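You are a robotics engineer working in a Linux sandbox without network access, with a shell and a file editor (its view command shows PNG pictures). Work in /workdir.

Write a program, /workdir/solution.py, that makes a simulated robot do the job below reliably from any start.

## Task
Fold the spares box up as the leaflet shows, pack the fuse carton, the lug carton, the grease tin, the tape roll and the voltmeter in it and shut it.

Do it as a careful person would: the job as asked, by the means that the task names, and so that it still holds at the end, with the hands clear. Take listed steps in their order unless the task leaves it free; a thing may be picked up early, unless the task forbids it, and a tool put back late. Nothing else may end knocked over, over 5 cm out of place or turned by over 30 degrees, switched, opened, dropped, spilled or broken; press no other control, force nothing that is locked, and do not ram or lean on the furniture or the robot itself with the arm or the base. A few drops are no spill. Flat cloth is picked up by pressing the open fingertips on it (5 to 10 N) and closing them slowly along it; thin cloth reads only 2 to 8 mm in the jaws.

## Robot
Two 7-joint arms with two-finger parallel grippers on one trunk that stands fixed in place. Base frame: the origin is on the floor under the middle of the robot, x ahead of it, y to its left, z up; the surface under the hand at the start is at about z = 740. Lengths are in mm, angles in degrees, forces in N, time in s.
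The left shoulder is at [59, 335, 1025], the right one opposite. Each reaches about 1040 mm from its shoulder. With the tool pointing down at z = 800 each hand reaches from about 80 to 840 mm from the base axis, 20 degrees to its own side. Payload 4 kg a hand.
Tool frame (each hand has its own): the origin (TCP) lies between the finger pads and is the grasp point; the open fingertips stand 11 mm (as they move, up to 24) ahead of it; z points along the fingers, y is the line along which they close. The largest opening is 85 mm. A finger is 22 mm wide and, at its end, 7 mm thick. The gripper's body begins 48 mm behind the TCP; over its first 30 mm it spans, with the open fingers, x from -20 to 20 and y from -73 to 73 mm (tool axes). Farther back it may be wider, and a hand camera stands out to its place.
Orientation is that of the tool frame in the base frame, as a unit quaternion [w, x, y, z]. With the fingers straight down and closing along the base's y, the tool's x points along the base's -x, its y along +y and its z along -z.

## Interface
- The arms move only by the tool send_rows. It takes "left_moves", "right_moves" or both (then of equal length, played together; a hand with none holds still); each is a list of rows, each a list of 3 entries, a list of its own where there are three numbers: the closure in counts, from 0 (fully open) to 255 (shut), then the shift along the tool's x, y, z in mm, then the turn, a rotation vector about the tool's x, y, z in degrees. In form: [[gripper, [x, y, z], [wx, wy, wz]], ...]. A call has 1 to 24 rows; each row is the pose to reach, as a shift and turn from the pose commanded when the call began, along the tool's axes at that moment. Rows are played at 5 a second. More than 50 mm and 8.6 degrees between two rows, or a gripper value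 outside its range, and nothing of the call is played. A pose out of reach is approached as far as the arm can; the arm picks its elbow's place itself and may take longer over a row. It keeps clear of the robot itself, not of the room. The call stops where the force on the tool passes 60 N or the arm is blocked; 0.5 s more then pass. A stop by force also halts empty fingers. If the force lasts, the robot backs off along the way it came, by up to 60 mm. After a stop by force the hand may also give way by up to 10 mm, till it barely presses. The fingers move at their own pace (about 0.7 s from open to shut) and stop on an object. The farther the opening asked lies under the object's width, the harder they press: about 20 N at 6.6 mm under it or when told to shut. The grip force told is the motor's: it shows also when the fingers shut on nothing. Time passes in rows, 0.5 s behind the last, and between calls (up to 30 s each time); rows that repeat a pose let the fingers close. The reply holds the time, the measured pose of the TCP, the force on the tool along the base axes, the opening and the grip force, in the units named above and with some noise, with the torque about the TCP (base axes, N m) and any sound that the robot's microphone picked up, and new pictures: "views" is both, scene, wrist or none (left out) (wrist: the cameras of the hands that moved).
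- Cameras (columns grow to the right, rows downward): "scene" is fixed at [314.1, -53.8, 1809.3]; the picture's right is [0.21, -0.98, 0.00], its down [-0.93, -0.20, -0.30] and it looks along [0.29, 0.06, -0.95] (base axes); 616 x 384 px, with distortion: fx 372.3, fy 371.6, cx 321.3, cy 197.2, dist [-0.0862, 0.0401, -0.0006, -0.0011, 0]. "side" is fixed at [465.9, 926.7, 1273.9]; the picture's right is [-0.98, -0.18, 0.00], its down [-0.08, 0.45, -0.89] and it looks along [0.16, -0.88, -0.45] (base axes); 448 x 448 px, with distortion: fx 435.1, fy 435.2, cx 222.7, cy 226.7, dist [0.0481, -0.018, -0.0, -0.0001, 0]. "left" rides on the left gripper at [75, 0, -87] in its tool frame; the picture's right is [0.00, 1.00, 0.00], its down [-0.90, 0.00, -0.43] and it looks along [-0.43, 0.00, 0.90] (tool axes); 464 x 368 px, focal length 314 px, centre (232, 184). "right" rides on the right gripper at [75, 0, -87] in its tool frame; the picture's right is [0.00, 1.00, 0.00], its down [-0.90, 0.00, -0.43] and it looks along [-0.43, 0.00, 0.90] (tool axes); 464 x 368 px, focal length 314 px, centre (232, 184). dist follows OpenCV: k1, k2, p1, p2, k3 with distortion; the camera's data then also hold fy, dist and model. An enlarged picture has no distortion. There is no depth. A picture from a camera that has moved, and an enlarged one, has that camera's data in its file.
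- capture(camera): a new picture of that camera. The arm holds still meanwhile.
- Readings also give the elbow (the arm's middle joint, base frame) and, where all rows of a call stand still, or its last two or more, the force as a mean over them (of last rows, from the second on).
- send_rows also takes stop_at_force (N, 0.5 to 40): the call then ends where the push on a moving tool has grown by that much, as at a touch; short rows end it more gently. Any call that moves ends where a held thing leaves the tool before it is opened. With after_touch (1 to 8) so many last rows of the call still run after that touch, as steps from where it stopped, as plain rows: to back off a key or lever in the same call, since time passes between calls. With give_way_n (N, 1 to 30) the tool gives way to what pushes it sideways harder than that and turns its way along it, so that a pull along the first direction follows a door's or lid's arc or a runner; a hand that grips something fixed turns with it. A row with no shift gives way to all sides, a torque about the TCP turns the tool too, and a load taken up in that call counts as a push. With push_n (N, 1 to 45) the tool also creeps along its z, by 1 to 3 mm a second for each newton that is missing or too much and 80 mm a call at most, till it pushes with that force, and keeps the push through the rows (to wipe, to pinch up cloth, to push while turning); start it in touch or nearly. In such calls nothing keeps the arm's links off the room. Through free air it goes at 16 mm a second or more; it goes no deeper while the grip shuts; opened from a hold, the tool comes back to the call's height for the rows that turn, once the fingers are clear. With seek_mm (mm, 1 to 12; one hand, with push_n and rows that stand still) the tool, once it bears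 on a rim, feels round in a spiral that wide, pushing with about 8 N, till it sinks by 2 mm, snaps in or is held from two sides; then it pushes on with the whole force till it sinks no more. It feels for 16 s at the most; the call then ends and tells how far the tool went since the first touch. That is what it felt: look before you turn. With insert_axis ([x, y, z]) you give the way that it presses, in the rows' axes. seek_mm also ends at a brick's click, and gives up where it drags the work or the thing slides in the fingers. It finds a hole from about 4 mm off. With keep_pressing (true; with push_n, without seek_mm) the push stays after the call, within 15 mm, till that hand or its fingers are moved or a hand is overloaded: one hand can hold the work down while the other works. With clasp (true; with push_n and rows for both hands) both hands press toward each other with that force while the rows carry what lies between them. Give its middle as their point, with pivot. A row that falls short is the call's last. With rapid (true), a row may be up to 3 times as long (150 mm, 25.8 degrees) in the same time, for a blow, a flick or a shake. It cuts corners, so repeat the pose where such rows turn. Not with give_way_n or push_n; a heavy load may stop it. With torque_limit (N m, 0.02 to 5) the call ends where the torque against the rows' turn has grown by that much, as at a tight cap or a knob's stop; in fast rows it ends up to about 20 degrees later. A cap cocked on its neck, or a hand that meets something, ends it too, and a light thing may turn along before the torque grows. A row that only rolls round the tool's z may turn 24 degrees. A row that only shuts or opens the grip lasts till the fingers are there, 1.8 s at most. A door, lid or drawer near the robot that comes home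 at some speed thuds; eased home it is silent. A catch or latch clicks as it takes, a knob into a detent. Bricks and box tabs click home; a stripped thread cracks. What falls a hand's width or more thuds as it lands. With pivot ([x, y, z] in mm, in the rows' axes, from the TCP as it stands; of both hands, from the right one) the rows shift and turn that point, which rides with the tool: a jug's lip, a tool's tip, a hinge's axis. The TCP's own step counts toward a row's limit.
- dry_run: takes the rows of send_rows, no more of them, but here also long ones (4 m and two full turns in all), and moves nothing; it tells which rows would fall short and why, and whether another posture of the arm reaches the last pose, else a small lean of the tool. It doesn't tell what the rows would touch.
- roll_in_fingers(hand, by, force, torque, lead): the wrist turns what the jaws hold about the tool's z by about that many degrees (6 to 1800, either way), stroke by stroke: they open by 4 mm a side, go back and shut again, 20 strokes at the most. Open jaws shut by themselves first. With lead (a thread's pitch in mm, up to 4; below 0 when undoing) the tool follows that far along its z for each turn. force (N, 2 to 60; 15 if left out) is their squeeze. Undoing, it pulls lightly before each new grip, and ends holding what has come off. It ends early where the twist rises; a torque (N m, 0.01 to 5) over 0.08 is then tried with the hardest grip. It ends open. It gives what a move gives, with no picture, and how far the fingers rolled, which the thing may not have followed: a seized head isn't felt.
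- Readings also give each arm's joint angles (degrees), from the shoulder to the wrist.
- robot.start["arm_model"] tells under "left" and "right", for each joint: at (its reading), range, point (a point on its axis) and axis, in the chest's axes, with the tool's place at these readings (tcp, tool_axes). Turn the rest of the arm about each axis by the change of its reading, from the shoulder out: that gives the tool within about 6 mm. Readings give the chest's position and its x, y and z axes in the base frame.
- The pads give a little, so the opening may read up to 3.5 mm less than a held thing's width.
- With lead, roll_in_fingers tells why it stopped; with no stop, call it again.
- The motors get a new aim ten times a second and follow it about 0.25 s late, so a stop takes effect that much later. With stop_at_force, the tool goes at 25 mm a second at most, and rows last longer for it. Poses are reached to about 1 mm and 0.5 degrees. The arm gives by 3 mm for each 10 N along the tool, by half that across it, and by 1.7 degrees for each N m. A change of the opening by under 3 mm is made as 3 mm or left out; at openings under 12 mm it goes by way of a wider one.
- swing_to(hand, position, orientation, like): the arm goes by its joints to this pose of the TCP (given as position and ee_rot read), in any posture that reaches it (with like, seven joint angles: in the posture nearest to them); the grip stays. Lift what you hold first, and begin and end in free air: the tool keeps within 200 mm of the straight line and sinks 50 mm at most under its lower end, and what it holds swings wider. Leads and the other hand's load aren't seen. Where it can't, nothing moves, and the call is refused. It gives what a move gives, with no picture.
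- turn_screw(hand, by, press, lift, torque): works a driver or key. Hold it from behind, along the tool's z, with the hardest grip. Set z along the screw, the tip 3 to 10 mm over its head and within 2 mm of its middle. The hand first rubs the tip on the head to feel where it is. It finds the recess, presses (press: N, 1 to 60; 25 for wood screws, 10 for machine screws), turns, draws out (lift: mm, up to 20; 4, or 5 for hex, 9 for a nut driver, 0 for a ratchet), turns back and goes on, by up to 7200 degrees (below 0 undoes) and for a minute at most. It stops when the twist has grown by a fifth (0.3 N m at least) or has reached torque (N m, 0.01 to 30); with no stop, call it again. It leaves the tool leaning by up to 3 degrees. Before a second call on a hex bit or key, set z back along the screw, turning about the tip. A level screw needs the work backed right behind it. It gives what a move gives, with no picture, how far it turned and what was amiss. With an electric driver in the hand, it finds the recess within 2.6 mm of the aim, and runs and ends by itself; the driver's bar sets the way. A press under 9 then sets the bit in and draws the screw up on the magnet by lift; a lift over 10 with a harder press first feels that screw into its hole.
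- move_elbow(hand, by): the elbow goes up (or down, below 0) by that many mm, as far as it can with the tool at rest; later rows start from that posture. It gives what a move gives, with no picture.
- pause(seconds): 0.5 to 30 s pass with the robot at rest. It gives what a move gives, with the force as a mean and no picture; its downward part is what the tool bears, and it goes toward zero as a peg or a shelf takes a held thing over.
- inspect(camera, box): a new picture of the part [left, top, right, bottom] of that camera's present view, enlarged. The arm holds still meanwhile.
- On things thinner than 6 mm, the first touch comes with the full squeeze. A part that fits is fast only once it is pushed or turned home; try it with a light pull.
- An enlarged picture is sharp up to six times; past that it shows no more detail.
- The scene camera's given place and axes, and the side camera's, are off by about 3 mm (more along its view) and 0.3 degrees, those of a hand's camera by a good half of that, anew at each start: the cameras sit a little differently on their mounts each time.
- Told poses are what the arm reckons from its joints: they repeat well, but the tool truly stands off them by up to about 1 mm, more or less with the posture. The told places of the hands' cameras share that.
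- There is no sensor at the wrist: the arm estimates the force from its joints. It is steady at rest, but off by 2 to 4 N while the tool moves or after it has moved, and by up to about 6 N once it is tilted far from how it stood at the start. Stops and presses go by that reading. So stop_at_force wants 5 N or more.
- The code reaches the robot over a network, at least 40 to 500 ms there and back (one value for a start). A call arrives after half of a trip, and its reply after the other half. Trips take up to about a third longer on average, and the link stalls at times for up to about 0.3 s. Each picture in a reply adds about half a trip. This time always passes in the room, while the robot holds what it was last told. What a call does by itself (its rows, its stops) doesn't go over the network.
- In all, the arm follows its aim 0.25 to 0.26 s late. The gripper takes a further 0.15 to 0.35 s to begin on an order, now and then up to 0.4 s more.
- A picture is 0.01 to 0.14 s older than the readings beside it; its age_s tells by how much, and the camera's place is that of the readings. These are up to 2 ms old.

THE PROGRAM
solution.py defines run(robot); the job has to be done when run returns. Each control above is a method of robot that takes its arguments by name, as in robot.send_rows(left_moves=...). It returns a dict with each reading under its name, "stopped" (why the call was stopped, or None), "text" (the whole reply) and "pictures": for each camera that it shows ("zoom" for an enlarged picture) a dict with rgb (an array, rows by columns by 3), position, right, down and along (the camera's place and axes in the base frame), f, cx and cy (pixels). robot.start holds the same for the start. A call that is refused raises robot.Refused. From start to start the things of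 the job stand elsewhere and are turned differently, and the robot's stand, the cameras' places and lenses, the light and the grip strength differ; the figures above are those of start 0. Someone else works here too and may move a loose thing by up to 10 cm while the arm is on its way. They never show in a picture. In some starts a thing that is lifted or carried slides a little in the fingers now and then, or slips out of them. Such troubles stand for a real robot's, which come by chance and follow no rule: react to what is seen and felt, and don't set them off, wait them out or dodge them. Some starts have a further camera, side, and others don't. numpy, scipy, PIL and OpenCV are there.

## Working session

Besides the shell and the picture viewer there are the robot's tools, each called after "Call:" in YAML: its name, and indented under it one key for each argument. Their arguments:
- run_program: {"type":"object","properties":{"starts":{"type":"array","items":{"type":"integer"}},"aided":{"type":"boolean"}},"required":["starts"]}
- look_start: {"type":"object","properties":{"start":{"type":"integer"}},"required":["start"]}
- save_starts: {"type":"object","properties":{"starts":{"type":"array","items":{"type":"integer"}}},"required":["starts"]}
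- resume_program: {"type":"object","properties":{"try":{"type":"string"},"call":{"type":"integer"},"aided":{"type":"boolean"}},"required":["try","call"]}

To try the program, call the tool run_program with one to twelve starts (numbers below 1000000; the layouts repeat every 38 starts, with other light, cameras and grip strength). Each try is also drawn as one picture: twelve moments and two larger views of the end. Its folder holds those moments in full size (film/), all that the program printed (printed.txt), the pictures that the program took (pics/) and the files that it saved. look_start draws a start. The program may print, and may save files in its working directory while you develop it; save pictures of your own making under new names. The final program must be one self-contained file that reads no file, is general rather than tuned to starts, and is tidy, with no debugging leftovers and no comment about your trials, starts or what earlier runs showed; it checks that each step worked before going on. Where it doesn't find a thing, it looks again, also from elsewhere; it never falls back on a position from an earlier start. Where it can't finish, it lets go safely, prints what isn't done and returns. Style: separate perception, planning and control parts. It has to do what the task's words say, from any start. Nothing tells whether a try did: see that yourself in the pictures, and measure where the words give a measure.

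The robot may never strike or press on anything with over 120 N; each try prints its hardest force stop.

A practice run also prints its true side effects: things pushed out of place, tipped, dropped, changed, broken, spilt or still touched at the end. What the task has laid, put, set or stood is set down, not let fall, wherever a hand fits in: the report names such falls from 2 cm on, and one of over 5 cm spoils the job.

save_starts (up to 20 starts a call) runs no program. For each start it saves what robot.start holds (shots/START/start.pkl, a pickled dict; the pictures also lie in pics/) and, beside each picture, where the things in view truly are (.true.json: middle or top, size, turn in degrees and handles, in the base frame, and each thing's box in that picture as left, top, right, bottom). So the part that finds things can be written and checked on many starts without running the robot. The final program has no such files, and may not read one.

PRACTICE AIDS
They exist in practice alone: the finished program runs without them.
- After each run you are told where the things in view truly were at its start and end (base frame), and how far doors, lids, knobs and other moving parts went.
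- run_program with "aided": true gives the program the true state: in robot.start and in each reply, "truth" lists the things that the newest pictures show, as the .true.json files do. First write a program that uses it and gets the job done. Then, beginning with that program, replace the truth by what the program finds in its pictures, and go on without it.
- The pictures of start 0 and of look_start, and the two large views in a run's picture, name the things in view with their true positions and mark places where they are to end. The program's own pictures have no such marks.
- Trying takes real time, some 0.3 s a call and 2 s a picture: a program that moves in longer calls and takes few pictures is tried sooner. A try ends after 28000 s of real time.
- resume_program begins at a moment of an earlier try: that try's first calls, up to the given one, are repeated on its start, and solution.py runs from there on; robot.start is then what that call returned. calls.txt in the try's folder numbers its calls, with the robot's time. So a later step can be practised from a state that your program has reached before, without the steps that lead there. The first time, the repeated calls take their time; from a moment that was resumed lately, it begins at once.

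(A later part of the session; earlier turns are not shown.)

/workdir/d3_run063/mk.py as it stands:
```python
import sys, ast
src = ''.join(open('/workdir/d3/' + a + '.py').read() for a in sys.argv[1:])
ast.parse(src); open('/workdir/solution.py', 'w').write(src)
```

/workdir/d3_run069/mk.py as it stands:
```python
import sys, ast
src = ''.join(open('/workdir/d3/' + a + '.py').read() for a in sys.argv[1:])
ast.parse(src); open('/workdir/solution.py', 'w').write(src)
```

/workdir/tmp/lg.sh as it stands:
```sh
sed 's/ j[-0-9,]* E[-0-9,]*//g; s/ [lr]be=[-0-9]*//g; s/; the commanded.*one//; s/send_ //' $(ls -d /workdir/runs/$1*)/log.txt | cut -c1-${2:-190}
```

Call:
resume_program:
  try: "069_start165"
  call: 122
  aided: true

```text
start 165: the program ran to its end; ended at 330 s after 24 calls; force stops 0; side effects: spares inner is still touched; spares left side is still touched; picture: runs/073_start165/film.png
truly, at the start (base frame, mm): spares box middle [589.0, -6.0, 741.0], turned -145.0 degrees; fuse carton middle [425.0, 455.0, 749.0], turned -85.0 degrees; spares box inside top [590.0, -7.0, 743.0], turned -145.0 degrees; lug carton middle [538.0, 328.0, 750.0], turned -56.0 degrees; grease tin middle [426.0, 209.0, 749.0], turned -67.0 degrees; tape roll middle [328.0, 86.0, 749.0], turned 4.0 degrees; voltmeter middle [366.0, -142.0, 750.0], turned 131.0 degrees; spares box right side middle [487.0, -76.0, 741.0], turned to 0.0 degrees (shut 90.0, open 0.0); leaflet middle [785.0, 381.0, 873.0], turned -95.0 degrees; spares box right back ear middle [542.0, -155.0, 741.0], turned to 0.0 degrees (shut 90.0, open 0.0); spares box right front ear middle [431.0, 6.0, 741.0], turned to -0.0 degrees (shut 90.0, open 0.0); spares box front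 wall middle [534.0, 74.0, 741.0], turned to -0.0 degrees (shut 90.0, open 0.0); spares box back wall middle [644.0, -85.0, 741.0], turned to -0.0 degrees (shut 90.0, open 0.0); spares box right lid wing middle [604.0, -228.0, 741.0], turned to 0.0 degrees (shut 90.0, open 0.0); spares box wall top middle [519.0, 95.0, 741.0], turned to -0.0 degrees (shut 90.0, open 0.0); spares box inner wall middle [505.0, 116.0, 741.0], turned to 0.0 degrees (shut 90.0, open 0.0)
truly, at the end (base frame, mm): spares box middle [499.0, -86.0, 742.0], turned -90.0 degrees; fuse carton middle [425.0, 455.0, 749.0], turned -85.0 degrees; spares box inside top [501.0, -86.0, 743.0], turned -90.0 degrees; lug carton middle [538.0, 328.0, 750.0], turned -56.0 degrees; grease tin middle [426.0, 209.0, 749.0], turned -67.0 degrees; tape roll middle [328.0, 86.0, 749.0], turned 4.0 degrees; voltmeter middle [327.0, -270.0, 750.0], turned 131.0 degrees; spares box inner wall middle [415.0, -86.0, 792.0], turned to 68.9 degrees (shut 90.0, open 0.0); spares box left side middle [499.0, 15.0, 764.0], turned to 89.7 degrees (shut 90.0, open 0.0); spares box left back ear middle [571.0, -10.0, 764.0], turned to 88.2 degrees (shut 90.0, open 0.0); spares box wall top middle [395.0, -86.0, 779.0], turned to 37.4 degrees (shut 90.0, open 0.0); spares box front wall middle [410.0, -86.0, 759.0], turned to 49.2 degrees (shut 90.0, open 0.0); spares box left front ear middle [427.0, -13.0, 764.0], turned to 87.3 degrees (shut 90.0, open 0.0); spares box right front ear middle [427.0, -162.0, 767.0], turned to 87.8 degrees (shut 90.0, open 0.0); spares box back wall middle [596.0, -86.0, 741.0], turned to 0.0 degrees (shut 90.0, open 0.0); spares box right side middle [499.0, -190.0, 764.0], turned to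 84.5 degrees (shut 90.0, open 0.0)
truly, parts that move: spares box right side turns from 90 (shut) to 0 (open) degrees: 0 at the start, 0 to 90 on the way, 84.5 at the end; spares box right back ear turns from 90 (shut) to 0 (open) degrees: 0 at the start, 0 to 86.7 on the way, 86.6 at the end; spares box right front ear turns from 90 (shut) to 0 (open) degrees: -0 at the start, -0 to 87.8 on the way, 87.8 at the end; spares box front wall turns from 90 (shut) to 0 (open) degrees: -0 at the start, -0 to 90.2 on the way, 49.2 at the end; spares box back wall turns from 90 (shut) to 0 (open) degrees: -0 at the start, -0 to 1 on the way, 0 at the end; spares box right lid wing turns from 90 (shut) to 0 (open) degrees: 0 at the start, 0 to 1.3 on the way, 1.3 at the end; spares box wall top turns from 90 (shut) to 0 (open) degrees: -0 at the start, -0 to 88.7 on the way, 37.4 at the end; spares box inner wall turns from 90 (shut) to 0 (open) degrees: 0 at the start, 0 to 114.4 on the way, 68.9 at the end
true Spot(x=499.0, y=-86.0, yaw=-90.0)
#6 304s send_ L(-102,32,10) F(2,1,2) op3 j-30,17,79,-40 E429,221,1194 R(-64,-61,8) F(-1,-0,1) op31 j-46,46,28,20 E391,-342,1285 lfe=90 ls=90 lbe=88 iw=101 fw=88 wt=50 rs=86 B499,-86,742/-90/0 stopped in row 4 (right hand): the held thing left the tool; the commanded pose is now the measured one
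```

```bash
cd /workdir; sh tmp/lg.sh 073
```

```text
#4 300s pause L(-102,32,10) F(-0,-2,24) op3 R(-65,-55,7) F(0,-0,1) op42 lfe=90 ls=90 iw=81 fw=88 wt=50 rs=85 B499,-86,741/-90/0 
#5 301s L(-102,32,10) F(-0,-2,24) op3 R(-64,-59,7) F(0,-1,-0) op34 lfe=90 ls=90 iw=105 fw=88 wt=39 rs=85 B499,-86,742/-90/0 
#6 304s L(-102,32,10) F(2,1,2) op3 R(-64,-61,8) F(-1,-0,1) op31 lfe=90 ls=90 iw=101 fw=88 wt=50 rs=86 B499,-86,742/-90/0 stopped in row 4 (right hand): the held thing left the tool
#7 305s L(-102,32,10) F(3,2,1) op3 R(-64,-60,8) F(-1,-1,1) op31 lfe=90 ls=90 iw=100 fw=88 wt=50 rs=86 B499,-86,742/-90/0 
#8 307s L(-102,32,11) F(2,2,2) op3 R(-64,-64,10) F(-0,0,-1) op22 lfe=90 ls=91 iw=109 fw=89 wt=55 rs=87 B499,-86,745/-90/2 
#9 309s L(-102,32,10) F(2,2,3) op3 R(-64,-67,11) F(-0,-0,-3) op16 lfe=90 ls=92 iw=111 fw=89 wt=60 rs=88 B499,-86,747/-90/3 
#10 310s L(-102,32,10) F(2,2,3) op3 R(-65,-70,12) F(-0,1,-3) op11 lfe=90 ls=92 iw=114 fw=90 wt=64 rs=88 B499,-86,747/-90/3 
#11 312s L(-102,32,10) F(2,1,3) op3 R(-64,-71,11) F(-1,1,-2) op9 lfe=90 ls=92 iw=114 fw=90 wt=66 rs=88 B499,-86,746/-90/2 
#12 313s L(-102,33,10) F(2,1,2) op3 R(-64,-70,10) F(0,1,2) op9 lfe=90 ls=92 iw=114 fw=90 wt=66 rs=88 B499,-86,745/-90/2 
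#13 314s L(-102,33,10) F(2,1,2) op3 R(-64,-70,10) F(1,1,6) op9 lfe=90 ls=92 iw=114 fw=90 wt=66 rs=88 B499,-86,745/-90/2 
#14 315s L(-102,33,10) F(2,1,2) op3 R(-64,-70,10) F(3,-1,9) op9 lfe=90 ls=92 iw=114 fw=90 wt=66 rs=88 B499,-86,744/-90/2 
#15 316s L(-102,33,10) F(2,2,2) op3 R(-64,-70,9) F(2,-0,11) op9 lfe=90 ls=91 iw=114 fw=90 wt=66 rs=88 B499,-86,743/-90/1 
#16 318s L(-102,32,10) F(1,1,2) op3 R(-64,-70,9) F(0,0,1) op9 lfe=90 ls=90 iw=114 fw=90 wt=66 rs=88 B499,-86,743/-90/1 
#17 320s L(-102,32,10) F(2,-0,2) op3 R(-64,-71,8) F(-1,2,-1) op14 lfe=90 ls=90 iw=110 fw=90 wt=67 rs=88 B499,-86,742/-90/0 
#18 322s L(-102,32,10) F(2,0,1) op3 R(-64,-70,9) F(-1,1,-0) op46 lfe=90 ls=90 fw=88 iw=95 wt=60 rs=88 B499,-86,742/-90/0 
#19 326s L(-102,32,10) F(1,1,2) op3 R(-13,-72,60) F(0,0,-1) iw=71 ls=90 wt=40 fw=51 lfe=87 rs=84 B500,-86,742/-90/0 
#20 327s L(-102,32,10) F(2,2,1) op3 R(-13,-72,53) F(-0,1,2) iw=79 ls=90 wt=43 fw=48 lfe=87 rs=88 B500,-86,741/-90/0 
#21 328s L(-102,32,10) F(2,2,1) op3 R(-13,-70,51) F(2,1,11) iw=80 ls=90 wt=44 fw=49 lfe=88 rs=90 B500,-86,741/-90/0 
#22 328s L(-102,32,10) F(3,3,-1) op3 R(-13,-70,51) F(4,-1,24) iw=80 ls=90 wt=44 fw=49 lfe=89 rs=90 B500,-86,741/-90/0 
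#23 329s L(-102,32,10) F(2,3,-1) op3 R(-13,-70,51) F(7,-3,36) iw=80 ls=90 wt=44 fw=50 lfe=92 rs=90 B500,-86,741/-90/0 
#24 330s L(-102,32,10) F(2,1,1) op3 R(-12,-72,64) F(-1,-0,-2) iw=69 ls=90 wt=38 fw=49 lfe=88 rs=85 B499,-86,742/-90/0 
```

```bash
cd /workdir; ls; ls d3; diff -r d3 d3_run069 && echo same; wc -l d3/*.py
```

```text
__pycache__
d2
d3
d3_before_cast
d3_before_fallen
d3_before_tidy
d3_run063
d3_run069
dev
pics
runs
shots
solution.py
start0
tmp
ctrl.py
dbg.py
dbg2.py
fold.py
geom.py
job.py
mk.py
mock.py
model.py
plan.py
poses.py
r1.py
r2.py
r3.py
res.py
see.py
trueeyes.py
diff -r d3/r2.py d3_run069/r2.py
3,15c3,9
<     job = resumed(robot); arms = job.arms; e = job.eyes
<     print('true', e.box)
<     e.box = Spot(498, -83.75, 270.0); hands = job.hands
<     def at(y, z, lean, opening=42):
<         return jaw(vec(ROLL_X, y, z + abs(2.5 - lean / 7)), front_hand(lean), -Y, opening)
<     arms.aim[RIGHT] = hands.frame * at(-75.3, 6, 0)
<     arms.wait(0.5)
<     squeeze = [at(-75.5, z, 0, opening) for opening, z in ((36, 6), (30, 6), (24, 7), (18, 8), (12, 8), (2, 8))]
<     for pose in squeeze: hands.go({RIGHT: [pose] * 4})
<     for depth in (4, 6, 8, 10, 4): hands.go({RIGHT: [squeeze[-1].shifted(0, 0, -depth)] * 2})
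<     for opening in (13, 45): hands.go({RIGHT: [squeeze[-1].shifted(0, 0, -4).gripping(closure(opening))] * 5})
<     hands.reach({ROLLER: [touching(vec(0, -70, 56), UP, front_hand(0))]}, 75)
<     for z in (48, 42, 36, 31, 60): hands.go({ROLLER: [touching(vec(0, -70, z), UP, front_hand(0))]})
---
>     job = resumed(robot); arms = job.arms; hands = job.hands
>     here = hands.aim(RIGHT).gripping(closure(2)); arms.aim[RIGHT] = arms.aim[RIGHT].gripping(closure(2))
>     for z in (-4, -6, -8, -10):
>         hands.go({RIGHT: [here.shifted(0, 0, z)]}); print(z, (hands.frame.inverse() * arms.measured(RIGHT)).at(TIP), arms.force(RIGHT), ang(arms.reply['truth']))
>     low = here.shifted(0, 0, -4)
>     hands.go({RIGHT: [low.gripping(closure(13))] * 6}); print(13, arms.force(RIGHT), ang(arms.reply['truth']))
>     hands.go({RIGHT: [low.gripping(closure(45))] * 4}); print(45, arms.force(RIGHT), ang(arms.reply['truth']))
Only in d3: r3.py
  114 d3/ctrl.py
   27 d3/dbg.py
   48 d3/dbg2.py
  280 d3/fold.py
   89 d3/geom.py
  394 d3/job.py
    3 d3/mk.py
   76 d3/mock.py
  107 d3/model.py
  155 d3/plan.py
   84 d3/poses.py
    9 d3/r1.py
   15 d3/r2.py
    7 d3/r3.py
    9 d3/res.py
  388 d3/see.py
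   30 d3/trueeyes.py
 1835 total
```

```bash
cd /workdir; cat d3/fold.py
```

```text
# ======================================================================== control: the folds


class Hands:
    """Both hands, moved in the frame of something that lies on the table."""

    def __init__(self, arms, frame):
        self.arms, self.frame = arms, frame

    def aim(self, s):
        return self.frame.inverse() * self.arms.aim[s]

    def go(self, ways, step=48):
        self.arms.move({s: [self.frame * pose for pose in way] for s, way in ways.items()}, step)

    def reach(self, ways, height=90):
        """Like go, with a free way to over each hand's first pose before it."""
        self.go({s: self.free_way(s, way[0], height) + way for s, way in ways.items()})

    def part(self, poses):
        """Bring both hands high to a pose each; one that has crossed to the other's side comes back first."""
        for s in NAME:
            if s * self.aim(s).p[0] < -40:
                self.reach({s: [poses[s]]}, 110)
        self.reach({s: [poses[s]] for s in NAME}, 110)

    def free_way(self, s, pose, height):
        """A transit that lasts long enough for the fingers to take their new opening."""
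        way = transit(s, self.aim(s), pose, height)
        if way[0].grip == pose.grip:
            return way
        lift, whole = (len(self.arms.rows(s, [self.frame * step for step in part])) for part in (way[:1], way))
        return way + way[-1:] * (GRIP_ROWS + lift - whole)


def holding(s, x, lean=45):
    """The way of a hand that holds the blank down on its middle line."""
    return pressing(vec(x, 0, CARD), hand(s, INWARD, lean))


def scooping(s, point, lean=35):
    """The part-open hand with its lower finger as a wedge under a side."""
    return jaw(point, hand(s, AWAY, lean), s * X, 40)


def tilt_by_edge(hands):
    """Raise the flat blank by its right edge; that starts the crease of the left side.

    One fingertip lifts the edge a little by friction. The hand then rolls, so that the other finger
    hangs lower, and turns that one against the edge, which can no longer slip off its end.
    """
    def at(angle, turn=8, roll=0, reach=241):
        point = vec(reach * cos(angle) - SIDE + max(0, -42 * sin(turn)), 35, reach * sin(angle) - 0.5)
        R = rotation(UP * turn) @ hand(RIGHT, INWARD, 0, roll)
        return placed(point, R, [11, 21, tip_depth(36)], closure(36))
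    hands.reach({LEFT: holding(LEFT, -SIDE), RIGHT: [at(0, reach=260).shifted(0, 0, z) for z in (20, 8)]})
    lift = [at(0, reach=reach) for reach in span(257, 241, 4)] + [at(angle) for angle in (0, 0.5, 1, 2, 3.5, 5)]
    change = [at(5, 8, roll) for roll in (4, 8, 12, 16)] + [at(5, turn, 16) for turn in (4, 0, -4, -8)]
    tilt = [at(angle, -8, min(16, 3 * angle)) for angle in (*span(7, 42, 2.5), *[42] * 5, *span(39, 0.5, 3.5))]
    hands.go({RIGHT: lift + change + tilt + [at(0.5, -8, 0, 267)]})


def tilt_by_side(hands, s):
    """Raise the blank by its started side; that starts the crease of the other."""
    far = Crease((-s * SIDE, 0, 4), s * X)
    hands.reach({-s: holding(-s, -s * SIDE), s: [scooping(s, vec(s * 160, 0, z)) for z in (20, 4)]})
    angles = [*span(3, 45, 4), *[45] * 6, *span(41, 3, 5)]
    hands.go({s: [scooping(s, vec(s * x, 0, 4)) for x in (146, 135)]
              + [scooping(s, far.at(angle, 230, -CARD / 2)) for angle in angles]
              + [scooping(s, vec(s * x, 0, 4)) for x in (137, 160)]})


def fold_side(hands, s):
    """Fold a started side far over and hold it there, so that it springs back to upright."""
    side = Crease((s * SIDE, 0, CARD / 2), s * X)

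    def at(angle):
        return scooping(s, side.at(angle, 35), np.interp(angle, [125, 160], [35, 22]))
    hands.reach({-s: holding(-s, 0), s: [scooping(s, vec(s * 160, 0, z)) for z in (20, 4)]})
    hands.go({s: [scooping(s, vec(s * x, 0, 4)) for x in (148, 137)] + [at(angle) for angle in span(15, 160, 10)]})
    hands.arms.wait(3.5)
    hands.go({s: [at(angle) for angle in span(148, 80, 14)] + [at(80).shifted(s * 20, 0, 5)]})


def fold_ear(hands, s, end):
    """Fold in the front (end = -1) or the back ear of a raised side."""
    ear, R = Crease((s * (SIDE + 1), end * 70.6, 14), end * Y, -s * X), hand(s, AWAY)
    radius = 42 - 2 * end
    ways = {s: [ear.push(-30, radius, R, 10)]}
    hold = holding(-s, -s * 5, 40)
    if np.linalg.norm(hands.aim(-s).p - hold[-1].p) > 3:
        ways[-s] = hold
    hands.reach(ways, 80)
    hands.go({s: [ear.push(angle, radius, R) for angle in span(-20, 158, 14)]})
    hands.arms.wait(3.5)
    hands.go({s: [ear.push(angle, radius, R) for angle in span(143, 80, 21)] + [ear.push(80, radius, R, 6)]})


ROLLER, HOLDER = RIGHT, LEFT    # the hand that rolls the front wall and the one that holds the box meanwhile
ROLL_X = HOLDER * 62            # where the wall is rolled


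def front_hand(toward):
    """The turn of the hand at the front wall; it leans clear of its own shoulder and of the other arm."""
    return hand(ROLLER, INWARD, 17.5 - toward, toward)


def holding_side(lift=0, grip=SHUT, height=10):
    """The pinch on a side, with the box rolled by that angle about the foot of the other side."""
    point = vec(HOLDER * (2 * SIDE * cos(lift) - SIDE), 32, height + 2 * SIDE * sin(lift))
    return placed(point, hand(HOLDER, AWAY, 0, -18), grip=grip)


def take_side(hands, front_way):
    """Pinch a side of the box, while the other hand makes its way to the front."""
    over = holding_side(grip=closure(50))
    hands.reach({ROLLER: front_way, HOLDER: [over.shifted(HOLDER * 3, 0, 35), over.shifted(HOLDER, 0, 0)]})
    hands.go({HOLDER: [holding_side()]})


def roll_front_wall(hands):
    """Raise the front wall and crease its top and inner part over the ears. The side stays pinched."""
    ready = touching(vec(ROLL_X, -194, CARD), UP, front_hand(35))
    take_side(hands, [ready])
    lowering = [holding_side(lift) for lift in (12, 8, 4, 1)] + [holding_side(height=z) for z in (3, -4)]
    hands.go({HOLDER: [holding_side(lift) for lift in (2, 5, 9, 12, 12, 12)] + lowering,
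              ROLLER: [ready.shifted(0, y, 0) for y in (0, 0, 0, 0, 6, 12, 17, 22, 27, 32, 32, 32)]})
    wall = Crease((ROLL_X, -END, CARD / 2), -Y)
    top = Crease((ROLL_X, -END, RIM - CARD / 2), -Y)
    inner = Crease((ROLL_X, -67.4, RIM - CARD / 2), -Y)
    hands.go({ROLLER: [wall.push(angle, 80, front_hand(35)) for angle in span(16, 90, 9)]
              + [top.push(90 + angle, 42, front_hand(35 - 35 * angle / 90)) for angle in span(0, 90, 12)]
              + [inner.push(180 + angle, 35, front_hand(0)) for angle in span(0, 54, 6)]})
    hands.arms.wait(2)
    off = [placed(vec(ROLL_X, y, z), front_hand(lean)) for y, z, lean in ((-50, 75, 5), (-80, 90, 12), (-110, 95, 20))]
    hands.go({ROLLER: [inner.push(angle, 35, front_hand(0)) for angle in (210, 180)] + off})


def squeeze_front_wall(hands):
    """Catch the rolled wall in the jaws, squeeze it together and wipe down it, so that the tabs enter their slots."""
    def at(y, z, lean, opening=42):
        return jaw(vec(ROLL_X, y, z + abs(2.5 - lean / 7)), front_hand(lean), -Y, opening)

    def together():
        return hands.arms.opening(ROLLER) < 3 * CARD + 2.5
    catch = [at(y, z, 25) for y, z in ((-140, 80), (-135, 60), (-125, 45), (-110, 42), (-95, 42), (-84, 42), (-76, 41))]
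    sink = [at(-75.3, *step) for step in ((36, 22), (31, 18), (27, 14), (23, 10), (18, 6), (13, 3), (9, 0), (6, 0))]
    squeeze = [at(-75.5, z, 0, opening) for opening, z in ((36, 6), (30, 6), (24, 7), (18, 8), (12, 8), (2, 8))]
    hands.go({ROLLER: catch + sink})
    hands.go({ROLLER: [pose for pose in squeeze for _ in range(4)]})
    if not together():
        hands.go({ROLLER: squeeze[-1:] * 12})
    if not together():
        hands.go({ROLLER: [pose.gripping(closure(60)) for pose in reversed(catch + sink)]})
        raise Blocked('the front wall has jammed')
    wipe = [squeeze[-1].shifted(0, 0, -depth) for depth in (4, 6, 8, 10, 10, 10, 10, 4)]
    hands.go({ROLLER: wipe + [wipe[-1].gripping(closure(opening)) for opening in (13, 13, 13, 13, 13, 13, 45)]})


def press_tabs(hands):
    """Press on the wall's top, so that the tabs click home, and let the side go."""
    hands.reach({ROLLER: [touching(vec(0, -70, z), UP, front_hand(0)) for z in (56, 48, 42, 36, 31, 31, 31, 60)]}, 75)
    hands.go({HOLDER: [holding_side(grip=closure(40))]})


def make_front_wall(hands, rolled):
    """One try at the front wall; one that is already rolled is only squeezed and pressed."""
    if rolled:
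        take_side(hands, [placed(vec(ROLL_X, -120, 95), front_hand(20))])
        hands.go({HOLDER: [holding_side(height=z) for z in (3, -4)]})
    else:
        roll_front_wall(hands)
    squeeze_front_wall(hands)
    press_tabs(hands)


FRONT, BACK = LEFT, RIGHT       # the hands at the front wall and at the lid, while the lid is worked on


def fold_flap(hands):
    """Raise the back wall by the lid's flap, then pinch the flap and fold it in."""
    hold = placed(vec(FRONT * 30, -70.7, 12), hand(FRONT, INWARD))
    x = BACK * 40

    def pitched(angle):
        return hinged(vec(0, -END - CARD / 2, 0), X, angle)

    def hook(pitch, back, opening):
        edge = (pitched(pitch) * folded({'back wall': back})['back wall']).at([x, 295.7, 0])
        return jaw(edge - 24 * UP, hand(BACK, OUTWARD, 28), Y, opening)

    def pinch(back, lid, flap, grip=SHUT):
        frame = folded({'back wall': back, 'lid': lid, 'lid flap': flap})['lid flap']
        point = frame.at([x, FLAP_CREASE + 15, CARD / 2])
        return placed(point, rotation(X * (back + lid + flap - 90)) @ hand(BACK, OUTWARD, 28), grip=grip)
    hands.reach({FRONT: [hold.shifted(0, 0, z).gripping(closure(40)) for z in (45, 0)],
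                 BACK: [hook(40, 0, 80).shifted(0, 32, 12)]})
    hands.go({FRONT: [hold]})
    hands.go({FRONT: [pitched(angle) * hold for angle in span(0, 40, 8)]})
    path = [(40 * (1 - t), 75 * t) for t in span(0, 1, 0.1)] + [(0, 83), (0, 91), (0, 99)]
    openings = np.linspace(80, 30, len(path))
    hands.go({BACK: [hook(40, 0, 80).shifted(0, 8, 0)] + [hook(*step, w) for step, w in zip(path, openings)],
              FRONT: [pitched(pitch) * hold for pitch, _ in path[:1] + path]})
    hands.go({BACK: [pinch(88, 12, 0)] * 4})
    hands.go({BACK: [pinch(88 - 83 * t, 12 - 12 * t, 108 * t) for t in span(0, 1, 0.08)]})
    hands.arms.wait(2)
    hands.go({BACK: [pinch(5 + 15 * t, 0, 108 - 38 * t) for t in span(0.2, 1, 0.2)]})
    released = pinch(20, 0, 70, closure(70))
    hands.go({BACK: [released], FRONT: [hold.gripping(closure(40))]})
    hands.go({BACK: [released.shifted(BACK * 50, -20, 80)], FRONT: [hands.aim(FRONT).shifted(0, 0, 70)]})


def fold_wing(hands, s, back):
    """Lay a finger under a wing of the hovering lid, press the lid flat and fold the wing far over."""
    R = hand(s, INWARD, 35, 25)

    def at(angle, gap=0):
        y = np.interp(angle, [45, 120], [185, 208])
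        return Crease((s * WING_CREASE, y, CARD / 2), s * X).push(angle, 27, R, gap)

    def on_lid(angle):
        point = folded({'back wall': angle})['lid'].at([-s * 12, 200, CARD])
        return touching(point, UP, hand(-s, INWARD, 40, 15))
    under = grounded(at(33), 1.5)
    hands.reach({s: [under.shifted(s * 25, 0, 0), under], -s: [on_lid(back + 15)]}, 110)
    hands.go({-s: [on_lid(angle) for angle in span(back + 5, 1, 7)] + [on_lid(0).shifted(0, 0, z) for z in (-6, -13)]})
    hands.go({s: [at(angle) for angle in span(45, 175, 13)]})
    hands.arms.wait(3.5)
    back_off = [at(angle) for angle in span(160, 80, 20)] + [at(80, 15), at(80, 15).shifted(s * 10, 0, 20)]
    let_up = [on_lid(angle) for angle in (-2, 1, 5, 10, 16, 25)]
    hands.go({s: back_off, -s: [hands.aim(-s)] * (len(back_off) - 1) + let_up})


def lid_frame(back, lid):
    return folded({'back wall': back, 'lid': lid})['lid']


def lower_lid(hands, back, lid):
    """With the front wall held down, push the back wall up and the lid over, till its wings are in the box."""
    R = hand(BACK, INWARD, 50)
    flank = np.vstack([TIP_CORNERS] + [TIP_CORNERS[[0, 3, 4, 7]] - depth * UP for depth in range(1, 32)])

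    def push(back, lid):
        frame = lid_frame(back, lid)
        point = frame.at([BACK * 76, LID_CREASE + np.interp(back + lid, [15, 90], [105, 90]), 0])
        pose, normal = placed(point, R), frame.R[:, 2]
        points = pose.at(flank)
        return pose.shifted(-normal * ((points[np.abs(points[:, 0]) < 98.5] - point) @ normal).max())
    under = grounded(push(back, lid), 2)
    hold = [placed(vec(BACK * 10, -END, RIM + z), hand(FRONT, AWAY, 0, 38), TIP - 5 * X) for z in (12, 2, -8, -16)]
    hands.reach({BACK: [under.shifted(BACK * 50, 0, 0), under], FRONT: hold}, 110)
    for way in [push(angle, lid) for angle in span(back, 90, 8)], [push(90, angle) for angle in span(lid + 6, 58, 6)]:
        if hands.arms.force(FRONT)[2] < 10:
            raise Blocked('the front wall is not held')
        hands.go({BACK: way})
    hands.go({FRONT: [hold[1], hold[1].shifted(0, -30, 30), hold[1].shifted(0, -65, 65)]})


def fork(lid, along, gap=0, lean=38, opening=39):
    """The open hand astride the flap's crease: one fingertip on the lid, the other in front of the flap."""
    point = lid_frame(90, lid).at([0, FLAP_CREASE + along, -gap])
    return jaw(point, hand(FRONT, INWARD, 0, lean - 90 + lid), Y, opening)


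def tuck_flap(hands):
    """Take the lid over, back the box from behind, turn the flap in behind the front wall and press the lid shut."""
    stop = touching(vec(0, END + CARD / 2, 22), Y, hand(BACK, AWAY, 25))
    hands.reach({FRONT: [fork(56, -13, 25, 48), fork(58, -13, 10, 46), fork(62, -13, 0, 42), fork(66, -13)]}, 130)
    here = hands.aim(BACK)
    hands.go({BACK: [here.shifted(0, 8, 15), here.shifted(0, 70, 20)]})
    hands.reach({BACK: [stop.shifted(0, 14, 45), stop.shifted(0, 10, 0), stop]}, 100)
    hands.go({FRONT: [fork(66, along) for along in span(-18, -42, 5)]
              + [fork(lid, -42) for lid in (69, 72, 75, 78, 80)]})
    turn_out = [(33, 39), (28, 39), (24, 39), (20, 43), (15, 50), (10, 62), (10, 75)]   # clear of the rim, then open
    hands.go({FRONT: [fork(80, -42, 0, lean, opening) for lean, opening in turn_out]
              + [fork(lid, -42, 0, 90 - lid, 75) for lid in (83, 86, 89, 91, 93)]})
    hands.arms.wait(2.5)
    hands.go({FRONT: [hands.aim(FRONT).shifted(0, y, z) for y, z in ((0, 10), (0, 50), (-30, 120), (-30, 190))],
              BACK: [stop, stop.shifted(0, 12, 0), stop.shifted(BACK * 150, 15, 10), stop.shifted(BACK * 160, 0, 200)]})
```

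```bash
cd /workdir; python d3/mk.py geom model see poses plan ctrl fold job; cmp solution.py tmp/solution_run069.py && echo identical; python tmp/ends.py 069; cat d3/job.py
```

```text
identical
152 swscccs[K]swcccssscccsccsccsssssccssssccsspssspssccsspssspssccsspssspssccwwssssspsssssssssccwsssssspssssccssspssccssspssccs[K]s[K]s[K]s[K]s[K]sccccwwssssccssssspsscc
153 sscccssscccsccsccsssssccssssccsspssspssccsspssspssccsspssspssccwwssssspssssssssccwsssssspssssccssspssccssspssccs[K]s[K]s[K]s[K]s[K]sccccwssssccssssspsscc
154 swscccsscsscsssssscccs[K]scccs[K]swcccs[K]swcccssscccsccsccsssssccssssccsspssspssccsspssspssccsspssspssccwwssssspsssssssccwsssssspssssccssspssccssspssccs[K]sscsscssssssccs[K]s[K]s[K]s[K]sccccwwssssccssssspsscc
159 swscccs[K]swcccssscccsccsccsssssccssssccsspssspssccsspssspssccsspssspssccwwssssspssssssssccwwsssssspssssccssspssccssspssccs[K]s[K]s[K]s[K]s[K]sccccwwssssccssssspsscc
161 sscccs[K]scccs[K]scccssswcccssscccsccsccsssssccssssccsspssspssccsspssspssccsspssspssccwwssssspsssssssccwsssssspssssccssspssccssspssccs[K]s[K]s[K]s[K]s[K]sccccwwssssccssssspsscc
162 swscccssscccsccsccsssssccssssccsspssspssccsspssspssccsspssspssccwwssssspssssssssccwsssssspssssccssspssccssspssccs[K]s[K]s[K]s[K]s[K]sccccwwssssccssssspsscc
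165 swwscccs[K]scccssscccssscccsccsccsssssccssssccsspssspssccsspssspssccsspssspssccwwssssspssssssssssccwwssssspssssssssccwwssssssssssccwwsssssssssccwwssssssssssccsss
167 sscccsscsscsscccs[K]scccs[K]scccssscccsccsccsssssccssssccsspssspssccsspssspssccsspssspssccwwssssspssssssssccwsssssspssssccssspssccssspssccs[K]s[K]s[K]s[K]s[K]sccccwwssssccssssspsscc
174 swscccssscccsccsccsssssccssssccsspssspssccsspssspssccsspssspssccwwssssspsssssssccwwsssssspssssccssspssccssspssccs[K]s[K]s[K]sscssccs[K]s[K]sccccwwssssccssssspsscc
177 swscccs[K]swcccs[K]scccssscccsccsccsssssccssssccsspssspssccsspssspssccsspssspssccwwssssspssssssssccwsssssspssssccssspssccssspssccs[K]s[K]s[K]s[K]s[K]sccccwwssssccssssspsscc
179 swwscccs[K]scccs[K]scccssscccsccsccsssssccssssccsspssspssccsspssspssccsspssspssccwwssssspssssssssccwsssssssssccwwsssssspssssccssspssccssspssccs[K]s[K]s[K]s[K]s[K]sccccwwssssccssssspsscc
185 swscccs[K]scccs[K]swcccssscccssscccssswcccsccsccsssssccssssccsspssspssccsspssspssccsspssspssccwwssssspssssssssccwwsssssspssssccssspssccssspssccs[K]s[K]s[K]s[K]s[K]sccccwwssssccssssspsscc

# ======================================================================== control: looking, sliding and carrying

ELBOW_UP = vec(-9, 21, 0, 75, -25, 88, 101)     # joint angles for the first lookout
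ELBOW_OUT = vec(-40, 62, -79, 87, 31, 54, 52)   # and for the pose over the box
LOOKOUTS = [(250, 520), (420, 470), (310, 600), (170, 440)]     # aside and ahead of the robot
HOVER = 95                                      # height of the fingertips while a spare is looked at or carried
GRASP = 6                                       # height of the fingertips over the foot of a held spare


def lookout(s, number=0):
    """A pose from which a hand's camera sees much of the table."""
    aside, ahead = LOOKOUTS[number % len(LOOKOUTS)]
    return placed(vec(s * aside, ahead, 340), hand(s, INWARD, 25), grip=OPEN)


def take_posture(arms):
    """Bring both hands high over the table, cameras inward, elbows up and wrists the right way round."""
    hands, ways = Hands(arms, WORK), {}
    for s in NAME:
        here = hands.aim(s)
        here = here.shifted(0, 0, max(0, 240 - here.at(TIP)[2]))
        lean, heading = lean_and_heading(s, here.R)
        rolls = INWARD - heading + vec(-360, 0, 360)
        roll = rolls[np.abs(arms.joints(s)[6] + rolls - ELBOW_UP[6]).argmin()]
        ways[s] = [Pose(here.p, rotation(lean) @ hand(s, heading + part), OPEN) for part in span(0, roll, 92)]
        ways[s].append(lookout(s))
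    hands.go(ways)
    settle_posture(arms, ELBOW_UP, 25)


def settle_posture(arms, posture, leeway):
    """Swing an arm whose joints have strayed from a posture back into it; its hand stays where it is."""
    for s in NAME:
        if np.abs(arms.joints(s) - posture).max() > leeway:
            arms.swing(s, arms.aim[s], posture)


def withdraw(arms):
    """Let go of whatever card is pinched and draw both hands back from the table, as far as they get."""
    hands = Hands(arms, WORK)

    def loosened(s):
        opening = arms.opening(s)
        return hands.aim(s).gripping(closure(min(85, opening + 20))) if opening > 2 else hands.aim(s)

    def drawn_back(s):
        return hands.aim(s) * Pose(-35 * UP, np.eye(3))

    def raised(s):
        return hands.aim(s).shifted(0, 0, max(0, 130 - hands.aim(s).at(TIP)[2]))
    for pose in (loosened, drawn_back, raised):
        with contextlib.suppress(Blocked):
            hands.go({s: [pose(s)] for s in NAME})


def slide_blank(arms, first, last):
    """Hold the blank lightly between two fingers, by opposite edges, and slide it."""
    turn = wrap(last.yaw - first.yaw)
    quarter = rotation(UP * 90 * round((SQUARE - first.yaw - turn / 2) / 90))
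    length = apart(first, last) + 2 * abs(turn)

    def at(s, t, gap, height=0.2):
        frame, outward = on_table(*between(first, last, t)), s * quarter @ X
        edge = max(HOLDS, key=lambda point: point @ outward)
        R = frame.R.T @ in_reach(s, frame * placed(edge, quarter @ hand(s, INWARD))).R
        return WORK.inverse() * frame * grounded(touching(edge + gap * outward, outward, R), height)
    hands = Hands(arms, WORK)
    hands.reach({s: [at(s, 0, 9, height) for height in (30, 8)] for s in NAME}, 60)
    hands.go({s: [at(s, 0, gap) for gap in (9, 4, 0, -2.5)] + [at(s, t, -2.5) for t in span(0, 1, 15 / max(30, length))]
              + [at(s, 1, -2.5), at(s, 1, 3), at(s, 1, 9), at(s, 1, 9, 30)] for s in NAME})


class Carrier:
    """One hand that carries one spare."""

    def __init__(self, arms, eyes, s, name):
        self.arms, self.eyes, self.s, self.name = arms, eyes, s, name
        self.hands, self.spare = Hands(arms, WORK), SPARES[name]
        self.width = self.spare.width if self.spare.jaws else self.spare.length

    def over(self, spot, jaws, height, play):
        """The hand over a spot, with its fingertips at that height and its jaws that much wider than the spare."""
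        pose = upright(self.s, spot.x, spot.y, height + tip_depth(self.width + max(play, 0)) - TIP[2], jaws)
        return WORK.inverse() * in_reach(self.s, pose).gripping(closure(self.width + play))

    def go(self, *way):
        self.hands.go({self.s: way})

    def feel(self, pose):
        return self.arms.feel(self.s, WORK * pose)

    def grip(self, play):
        self.go(self.hands.aim(self.s).gripping(closure(self.width + play)))

    def rise(self):
        here = self.hands.aim(self.s)
        self.go(*(here.shifted(0, 0, t * (HOVER - here.at(TIP)[2])) for t in (0.17, 0.5, 1)))

    def holds(self):
        """Whether the spare is in the jaws; if it isn't, it counts as fallen."""
        held = abs(self.arms.opening(self.s) - self.width) < 4.5
        if not held:
            self.eyes.fallen.add(self.name)
        return held

    def make_way(self, *spots):
        """Take the other hand aside, well beyond where this one is and the spots that it is going to."""
        s = self.s
        across = max(s * place[1] for place in (self.arms.aim[s].p, *spots))
        self.hands.reach({-s: [lookout(-s).shifted(-s * max(50, across - 20), 0, -100)]}, HOVER)

    def take(self, jaws):
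        """Pick the spare up, looking at it twice on the way down; tells whether it is held."""
        s, spot = self.s, self.eyes.spares[self.name]
        floor = self.eyes.floor(spot)
        play = 8 if floor else 14
        self.hands.reach({s: [self.over(spot, jaws, HOVER, play)]}, HOVER)
        for leeway, height in ((25, 55 if floor else 34), (8, floor + GRASP)):
            seen = self.eyes.look_at_spare(s, self.name, floor)
            if not seen or apart(seen, spot) > leeway:
                break
            jaws += 0 if self.spare.round else wrap(seen.yaw - spot.yaw, 180)
            spot = seen
            self.go(self.over(spot, jaws, min(self.hands.aim(s).at(TIP)[2], 55), play))
            if self.feel(self.over(spot, jaws, height, play)) > 3:
                break
        else:
            self.grip(-9)
            if self.holds():
                self.rise()
                return self.holds()
            self.grip(play)
        self.rise()
        return False

    def put(self, goal, jaws):
        """Set the spare down at its goal, allowing for how it sits in the jaws; tells whether it is let go."""
        s, floor = self.s, self.eyes.floor(goal)
        self.hands.reach({s: [self.over(goal, jaws, 75, -9)]}, HOVER - 10)
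        if not self.holds():
            return True
        seen = self.eyes.look_at_spare(s, self.name, 75 - GRASP)
        along = self.arms.aim[s].R[:2, 0]
        slid = np.subtract(seen[:2], goal[:2]) @ along if seen else 0
        if 3 < abs(slid) < 25:
            goal = Spot(*(goal[:2] - slid * along), goal.yaw)
        self.go(self.over(goal, jaws, 62 if floor else 30, -9))
        landed = self.feel(self.over(goal, jaws, floor + GRASP - 1, -9)) < 12
        if landed:
            self.grip(7)
        self.rise()
        return landed or not self.holds()


# ======================================================================== the job


class Unfinished(Exception):
    """The job can't be carried on."""


# What the lid may look like: shut, come over, fallen half way back, and open.
LID_STATES = [dict(zip(('back wall', 'lid', 'lid flap'), angles))
              for angles in ((88, 93, 85), (88, 58, 62), (45, 30, 70), (10, 15, 70))]


def both(*parts):
    return [f'{NAME[s]} {part}' for s in NAME for part in parts]


class Job:
    """The steps of the job; each looks at what it has done, and tries again if that isn't enough."""

    def __init__(self, robot):
        self.arms = Arms(robot)
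        self.eyes = Eyes(self.arms)

    @property
    def hands(self):
        return Hands(self.arms, on_table(*self.eyes.box))

    def angle(self, crease):
        return self.eyes.angles.get(crease, 0)

    def attempt(self, action, *arguments):
        """Carry out an action; if it is blocked, draw back, and leave it to the next look to judge."""
        try:
            return action(*arguments)
        except Blocked:
            withdraw(self.arms)

    # ---------------------------------------------------------------- looking

    def survey(self, wanted=()):
        """Look over the table, and again from elsewhere as long as something isn't found."""
        for number in range(len(LOOKOUTS) + 1):
            self.attempt(Hands(self.arms, WORK).part, {s: lookout(s, number) for s in NAME})
            if number == 0:
                settle_posture(self.arms, ELBOW_UP, 25)
            self.eyes.survey()
            missing = [name for name in wanted if name not in self.eyes.spares] + ['box'] * (not self.eyes.box)
            if not missing and self.eyes.stand:
                return
        if missing:
            raise Unfinished(f'the {missing[0]} is not found')

    def hover_over_box(self, y=60, height=190):
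        self.attempt(self.hands.part, {s: placed(vec(s * 100, y, height), hand(s, INWARD, 38)) for s in NAME})
        self.arms.drop_drift()

    def overlook(self, *guesses, y=60, height=190):
        """Look down on the box from both sides, and measure its place and the creases that the guesses name."""
        for ahead, higher in ((0, 0), (-30, 70), (30, 30)):
            self.hover_over_box(y + ahead, height + higher)
            if min(self.arms.joints(s)[5] for s in NAME) < 0:
                self.survey()
                self.hover_over_box(y + ahead, height + higher)
            if self.eyes.look_at_box(*guesses):
                return
        raise Unfinished('the box is not seen well enough')

    # ---------------------------------------------------------------- moving things

    def carry(self, name, goal):
        """One try at bringing a spare to a goal; tells whether it is seen there."""
        eyes, origin = self.eyes, self.eyes.spares[name]
        s, pick, place = plan_grasp(name, eyes.spares, eyes.stand, eyes.box, goal, self.arms.aim)
        carrier = Carrier(self.arms, eyes, s, name)
        carrier.make_way(origin, goal)
        if not carrier.take(pick):
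            return False
        for spot, jaws in ((goal, place), (origin, pick)):
            with contextlib.suppress(Blocked):
                if carrier.put(spot, jaws):
                    break
        else:
            raise Unfinished(f'the {name} could not be set down')
        seen = eyes.look_at_spare(s, name, eyes.floor(goal))
        return bool(seen) and apart(seen, goal) < 10

    def place_blank(self):
        """Slide the blank square in front of the robot, setting aside the spares that lie in its way."""
        eyes, route = self.eyes, []
        for _ in range(24):
            self.survey(SPARES)
            route = route or plan_route(eyes.box, eyes.spares, eyes.stand)[1:]
            here = eyes.box
            if len(route) > 1 and apart(here, route[0]) < 15 and abs(wrap(route[0].yaw - here.yaw)) < 5:
                route.pop(0)
            blockers, turn = in_the_way([here] + route, eyes.spares), abs(wrap(route[0].yaw - here.yaw))
            if blockers:
                self.attempt(self.carry, blockers[0], parking(blockers[0], eyes.spares, eyes.stand, [here] + route))
            elif apart(here, route[0]) > 15 or turn > 5:
                self.attempt(slide_blank, self.arms, here, between(here, route[0], 1 / np.ceil(max(turn, 1) / 45)))
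            else:
                return
        raise Unfinished('the blank could not be brought into place')

    def pack(self):
        """Put the spares in the box one by one, till a look into it shows them all."""
        packed = []
        for _ in range(16):
            left = [name for name in SPARES if name not in packed]
            if not left:
                self.overlook({})
                packed = self.eyes.look_into_box()
                if len(packed) == len(SPARES):
                    return
                continue
            name, box = left[0], self.eyes.box
            if name not in self.eyes.spares:
                self.survey([name])
            goal = Spot(*on_table(*box).at([*SPARES[name].place, 0])[:2], box.yaw + SPARES[name].yaw)
            if self.attempt(self.carry, name, goal):
                packed.append(name)
            else:
                self.overlook({})
        raise Unfinished('not all the spares are in the box')

    # ---------------------------------------------------------------- folding

    def spread_elbows(self):
        """A hand that leans toward the robot draws its elbow over the robot's middle, unless that starts far out."""
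        settle_posture(self.arms, ELBOW_OUT, 10)

    def fold_sides(self):
        """Start the crease of each side by tilting the blank about it, then fold both up."""
        sides = {s: NAME[s] + ' side' for s in NAME}
        self.hover_over_box()
        self.eyes.calibrate()
        self.overlook(dict.fromkeys(sides.values(), 0))
        flat = dict(self.eyes.angles)
        for _ in range(8):
            started = [s for s in NAME if self.angle(sides[s]) - flat[sides[s]] >= 7]
            left = [s for s in NAME if self.angle(sides[s]) < 68]
            if not left:
                return
            expected = {side: self.angle(side) for side in sides.values()}
            if not started:
                self.attempt(tilt_by_edge, self.hands)
            elif len(started) == 1:
                self.attempt(tilt_by_side, self.hands, started[0])
            else:
                for s in left:
                    self.attempt(fold_side, self.hands, s)
                expected = {**dict.fromkeys(sides.values(), 84), **dict.fromkeys(both('front ear', 'back ear'), -12)}
            self.overlook(expected)
        raise Unfinished('the sides are not folded up')

    def fold_ears(self):
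        """Fold in both ears of each side."""
        for s in NAME:
            ears = {-1: NAME[s] + ' front ear', 1: NAME[s] + ' back ear'}
            for _ in range(3):
                for end in [end for end in ears if self.angle(ears[end]) < 65]:
                    self.attempt(fold_ear, self.hands, s, end)
                self.overlook({NAME[s] + ' side': 80, **dict.fromkeys(ears.values(), 88)})
                if min(map(self.angle, ears.values())) >= 65:
                    break
            else:
                raise Unfinished(f'the {NAME[s]} ears are not folded in')

    def lock_front_wall(self):
        """Roll the front wall over the ears till its tabs click home and it stays upright by itself."""
        locked = {'front wall': 89, 'wall top': 82, 'inner wall': 97, **dict.fromkeys(both('side'), 89)}
        for _ in range(5):
            self.spread_elbows()
            self.attempt(make_front_wall, self.hands, self.angle('front wall') > 30)
            self.overlook(locked)
            if self.arms.clicks >= 2 and self.angle('front wall') > 75:
                return
        raise Unfinished('the front wall is not locked')

    def fold_lid(self):
        """Fold the lid's flap and both of its wings in."""
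        for part, usual, least in [('lid flap', 59, 35)] + [(wing, 87, 65) for wing in both('lid wing')]:
            for _ in range(3):
                if part == 'lid flap':
                    self.spread_elbows()
                    self.attempt(fold_flap, self.hands)
                else:
                    self.attempt(fold_wing, self.hands, LEFT if 'left' in part else RIGHT, self.angle('back wall'))
                self.overlook({part: usual, 'back wall': 17}, y=130)
                if self.angle(part) >= least:
                    break
            else:
                raise Unfinished(f'the {part} is not folded')

    def lid_turn(self):
        """How far the lid has come over: 0 when it lies flat on the table, 180 when it is shut."""
        return self.angle('back wall') + self.angle('lid')

    def close_lid(self):
        """One try at shutting the box; the flap is tucked in only once the lid is seen to have come over."""
        if self.lid_turn() < 130:
            box = self.eyes.box
            self.spread_elbows()
            lower_lid(self.hands, self.angle('back wall'), self.angle('lid'))
            if not self.eyes.look_at_box(*LID_STATES[1:]) or self.lid_turn() < 130:
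                raise Blocked('the lid has not come over')
            if apart(box, self.eyes.box) < 6:       # it hasn't moved, and the look from above was the better one
                self.eyes.box = box
        tuck_flap(self.hands)

    def shut(self):
        """Shut the lid, till it is seen to lie on the box with its flap turned in."""
        for _ in range(3):
            self.attempt(self.close_lid)
            self.overlook(*LID_STATES, height=225)
            if self.lid_turn() > 170 and self.angle('lid flap') > 55:
                return
        raise Unfinished('the lid is not shut')

    def begin(self):
        """Take a first look with the pictures at hand, and bring the arms into their working posture."""
        self.eyes.survey(self.arms.robot.start['pictures'])
        take_posture(self.arms)


def run(robot):
    job = Job(robot)
    steps = [('look round', job.begin), ('make room', job.place_blank), ('fold the sides', job.fold_sides),
             ('fold the ears', job.fold_ears), ('lock the front wall', job.lock_front_wall),
             ('fold the flap and the wings', job.fold_lid), ('pack the spares', job.pack), ('shut the lid', job.shut)]
    for number, (_, step) in enumerate(steps):
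        try:
            step()
        except (Blocked, Unfinished, robot.Refused) as reason:
            print(f'Stopped: {reason}. Not done:', ', '.join(name for name, _ in steps[number:]))
            with contextlib.suppress(robot.Refused):
                withdraw(job.arms)
            return
    print('The box is folded, packed and shut.')
```

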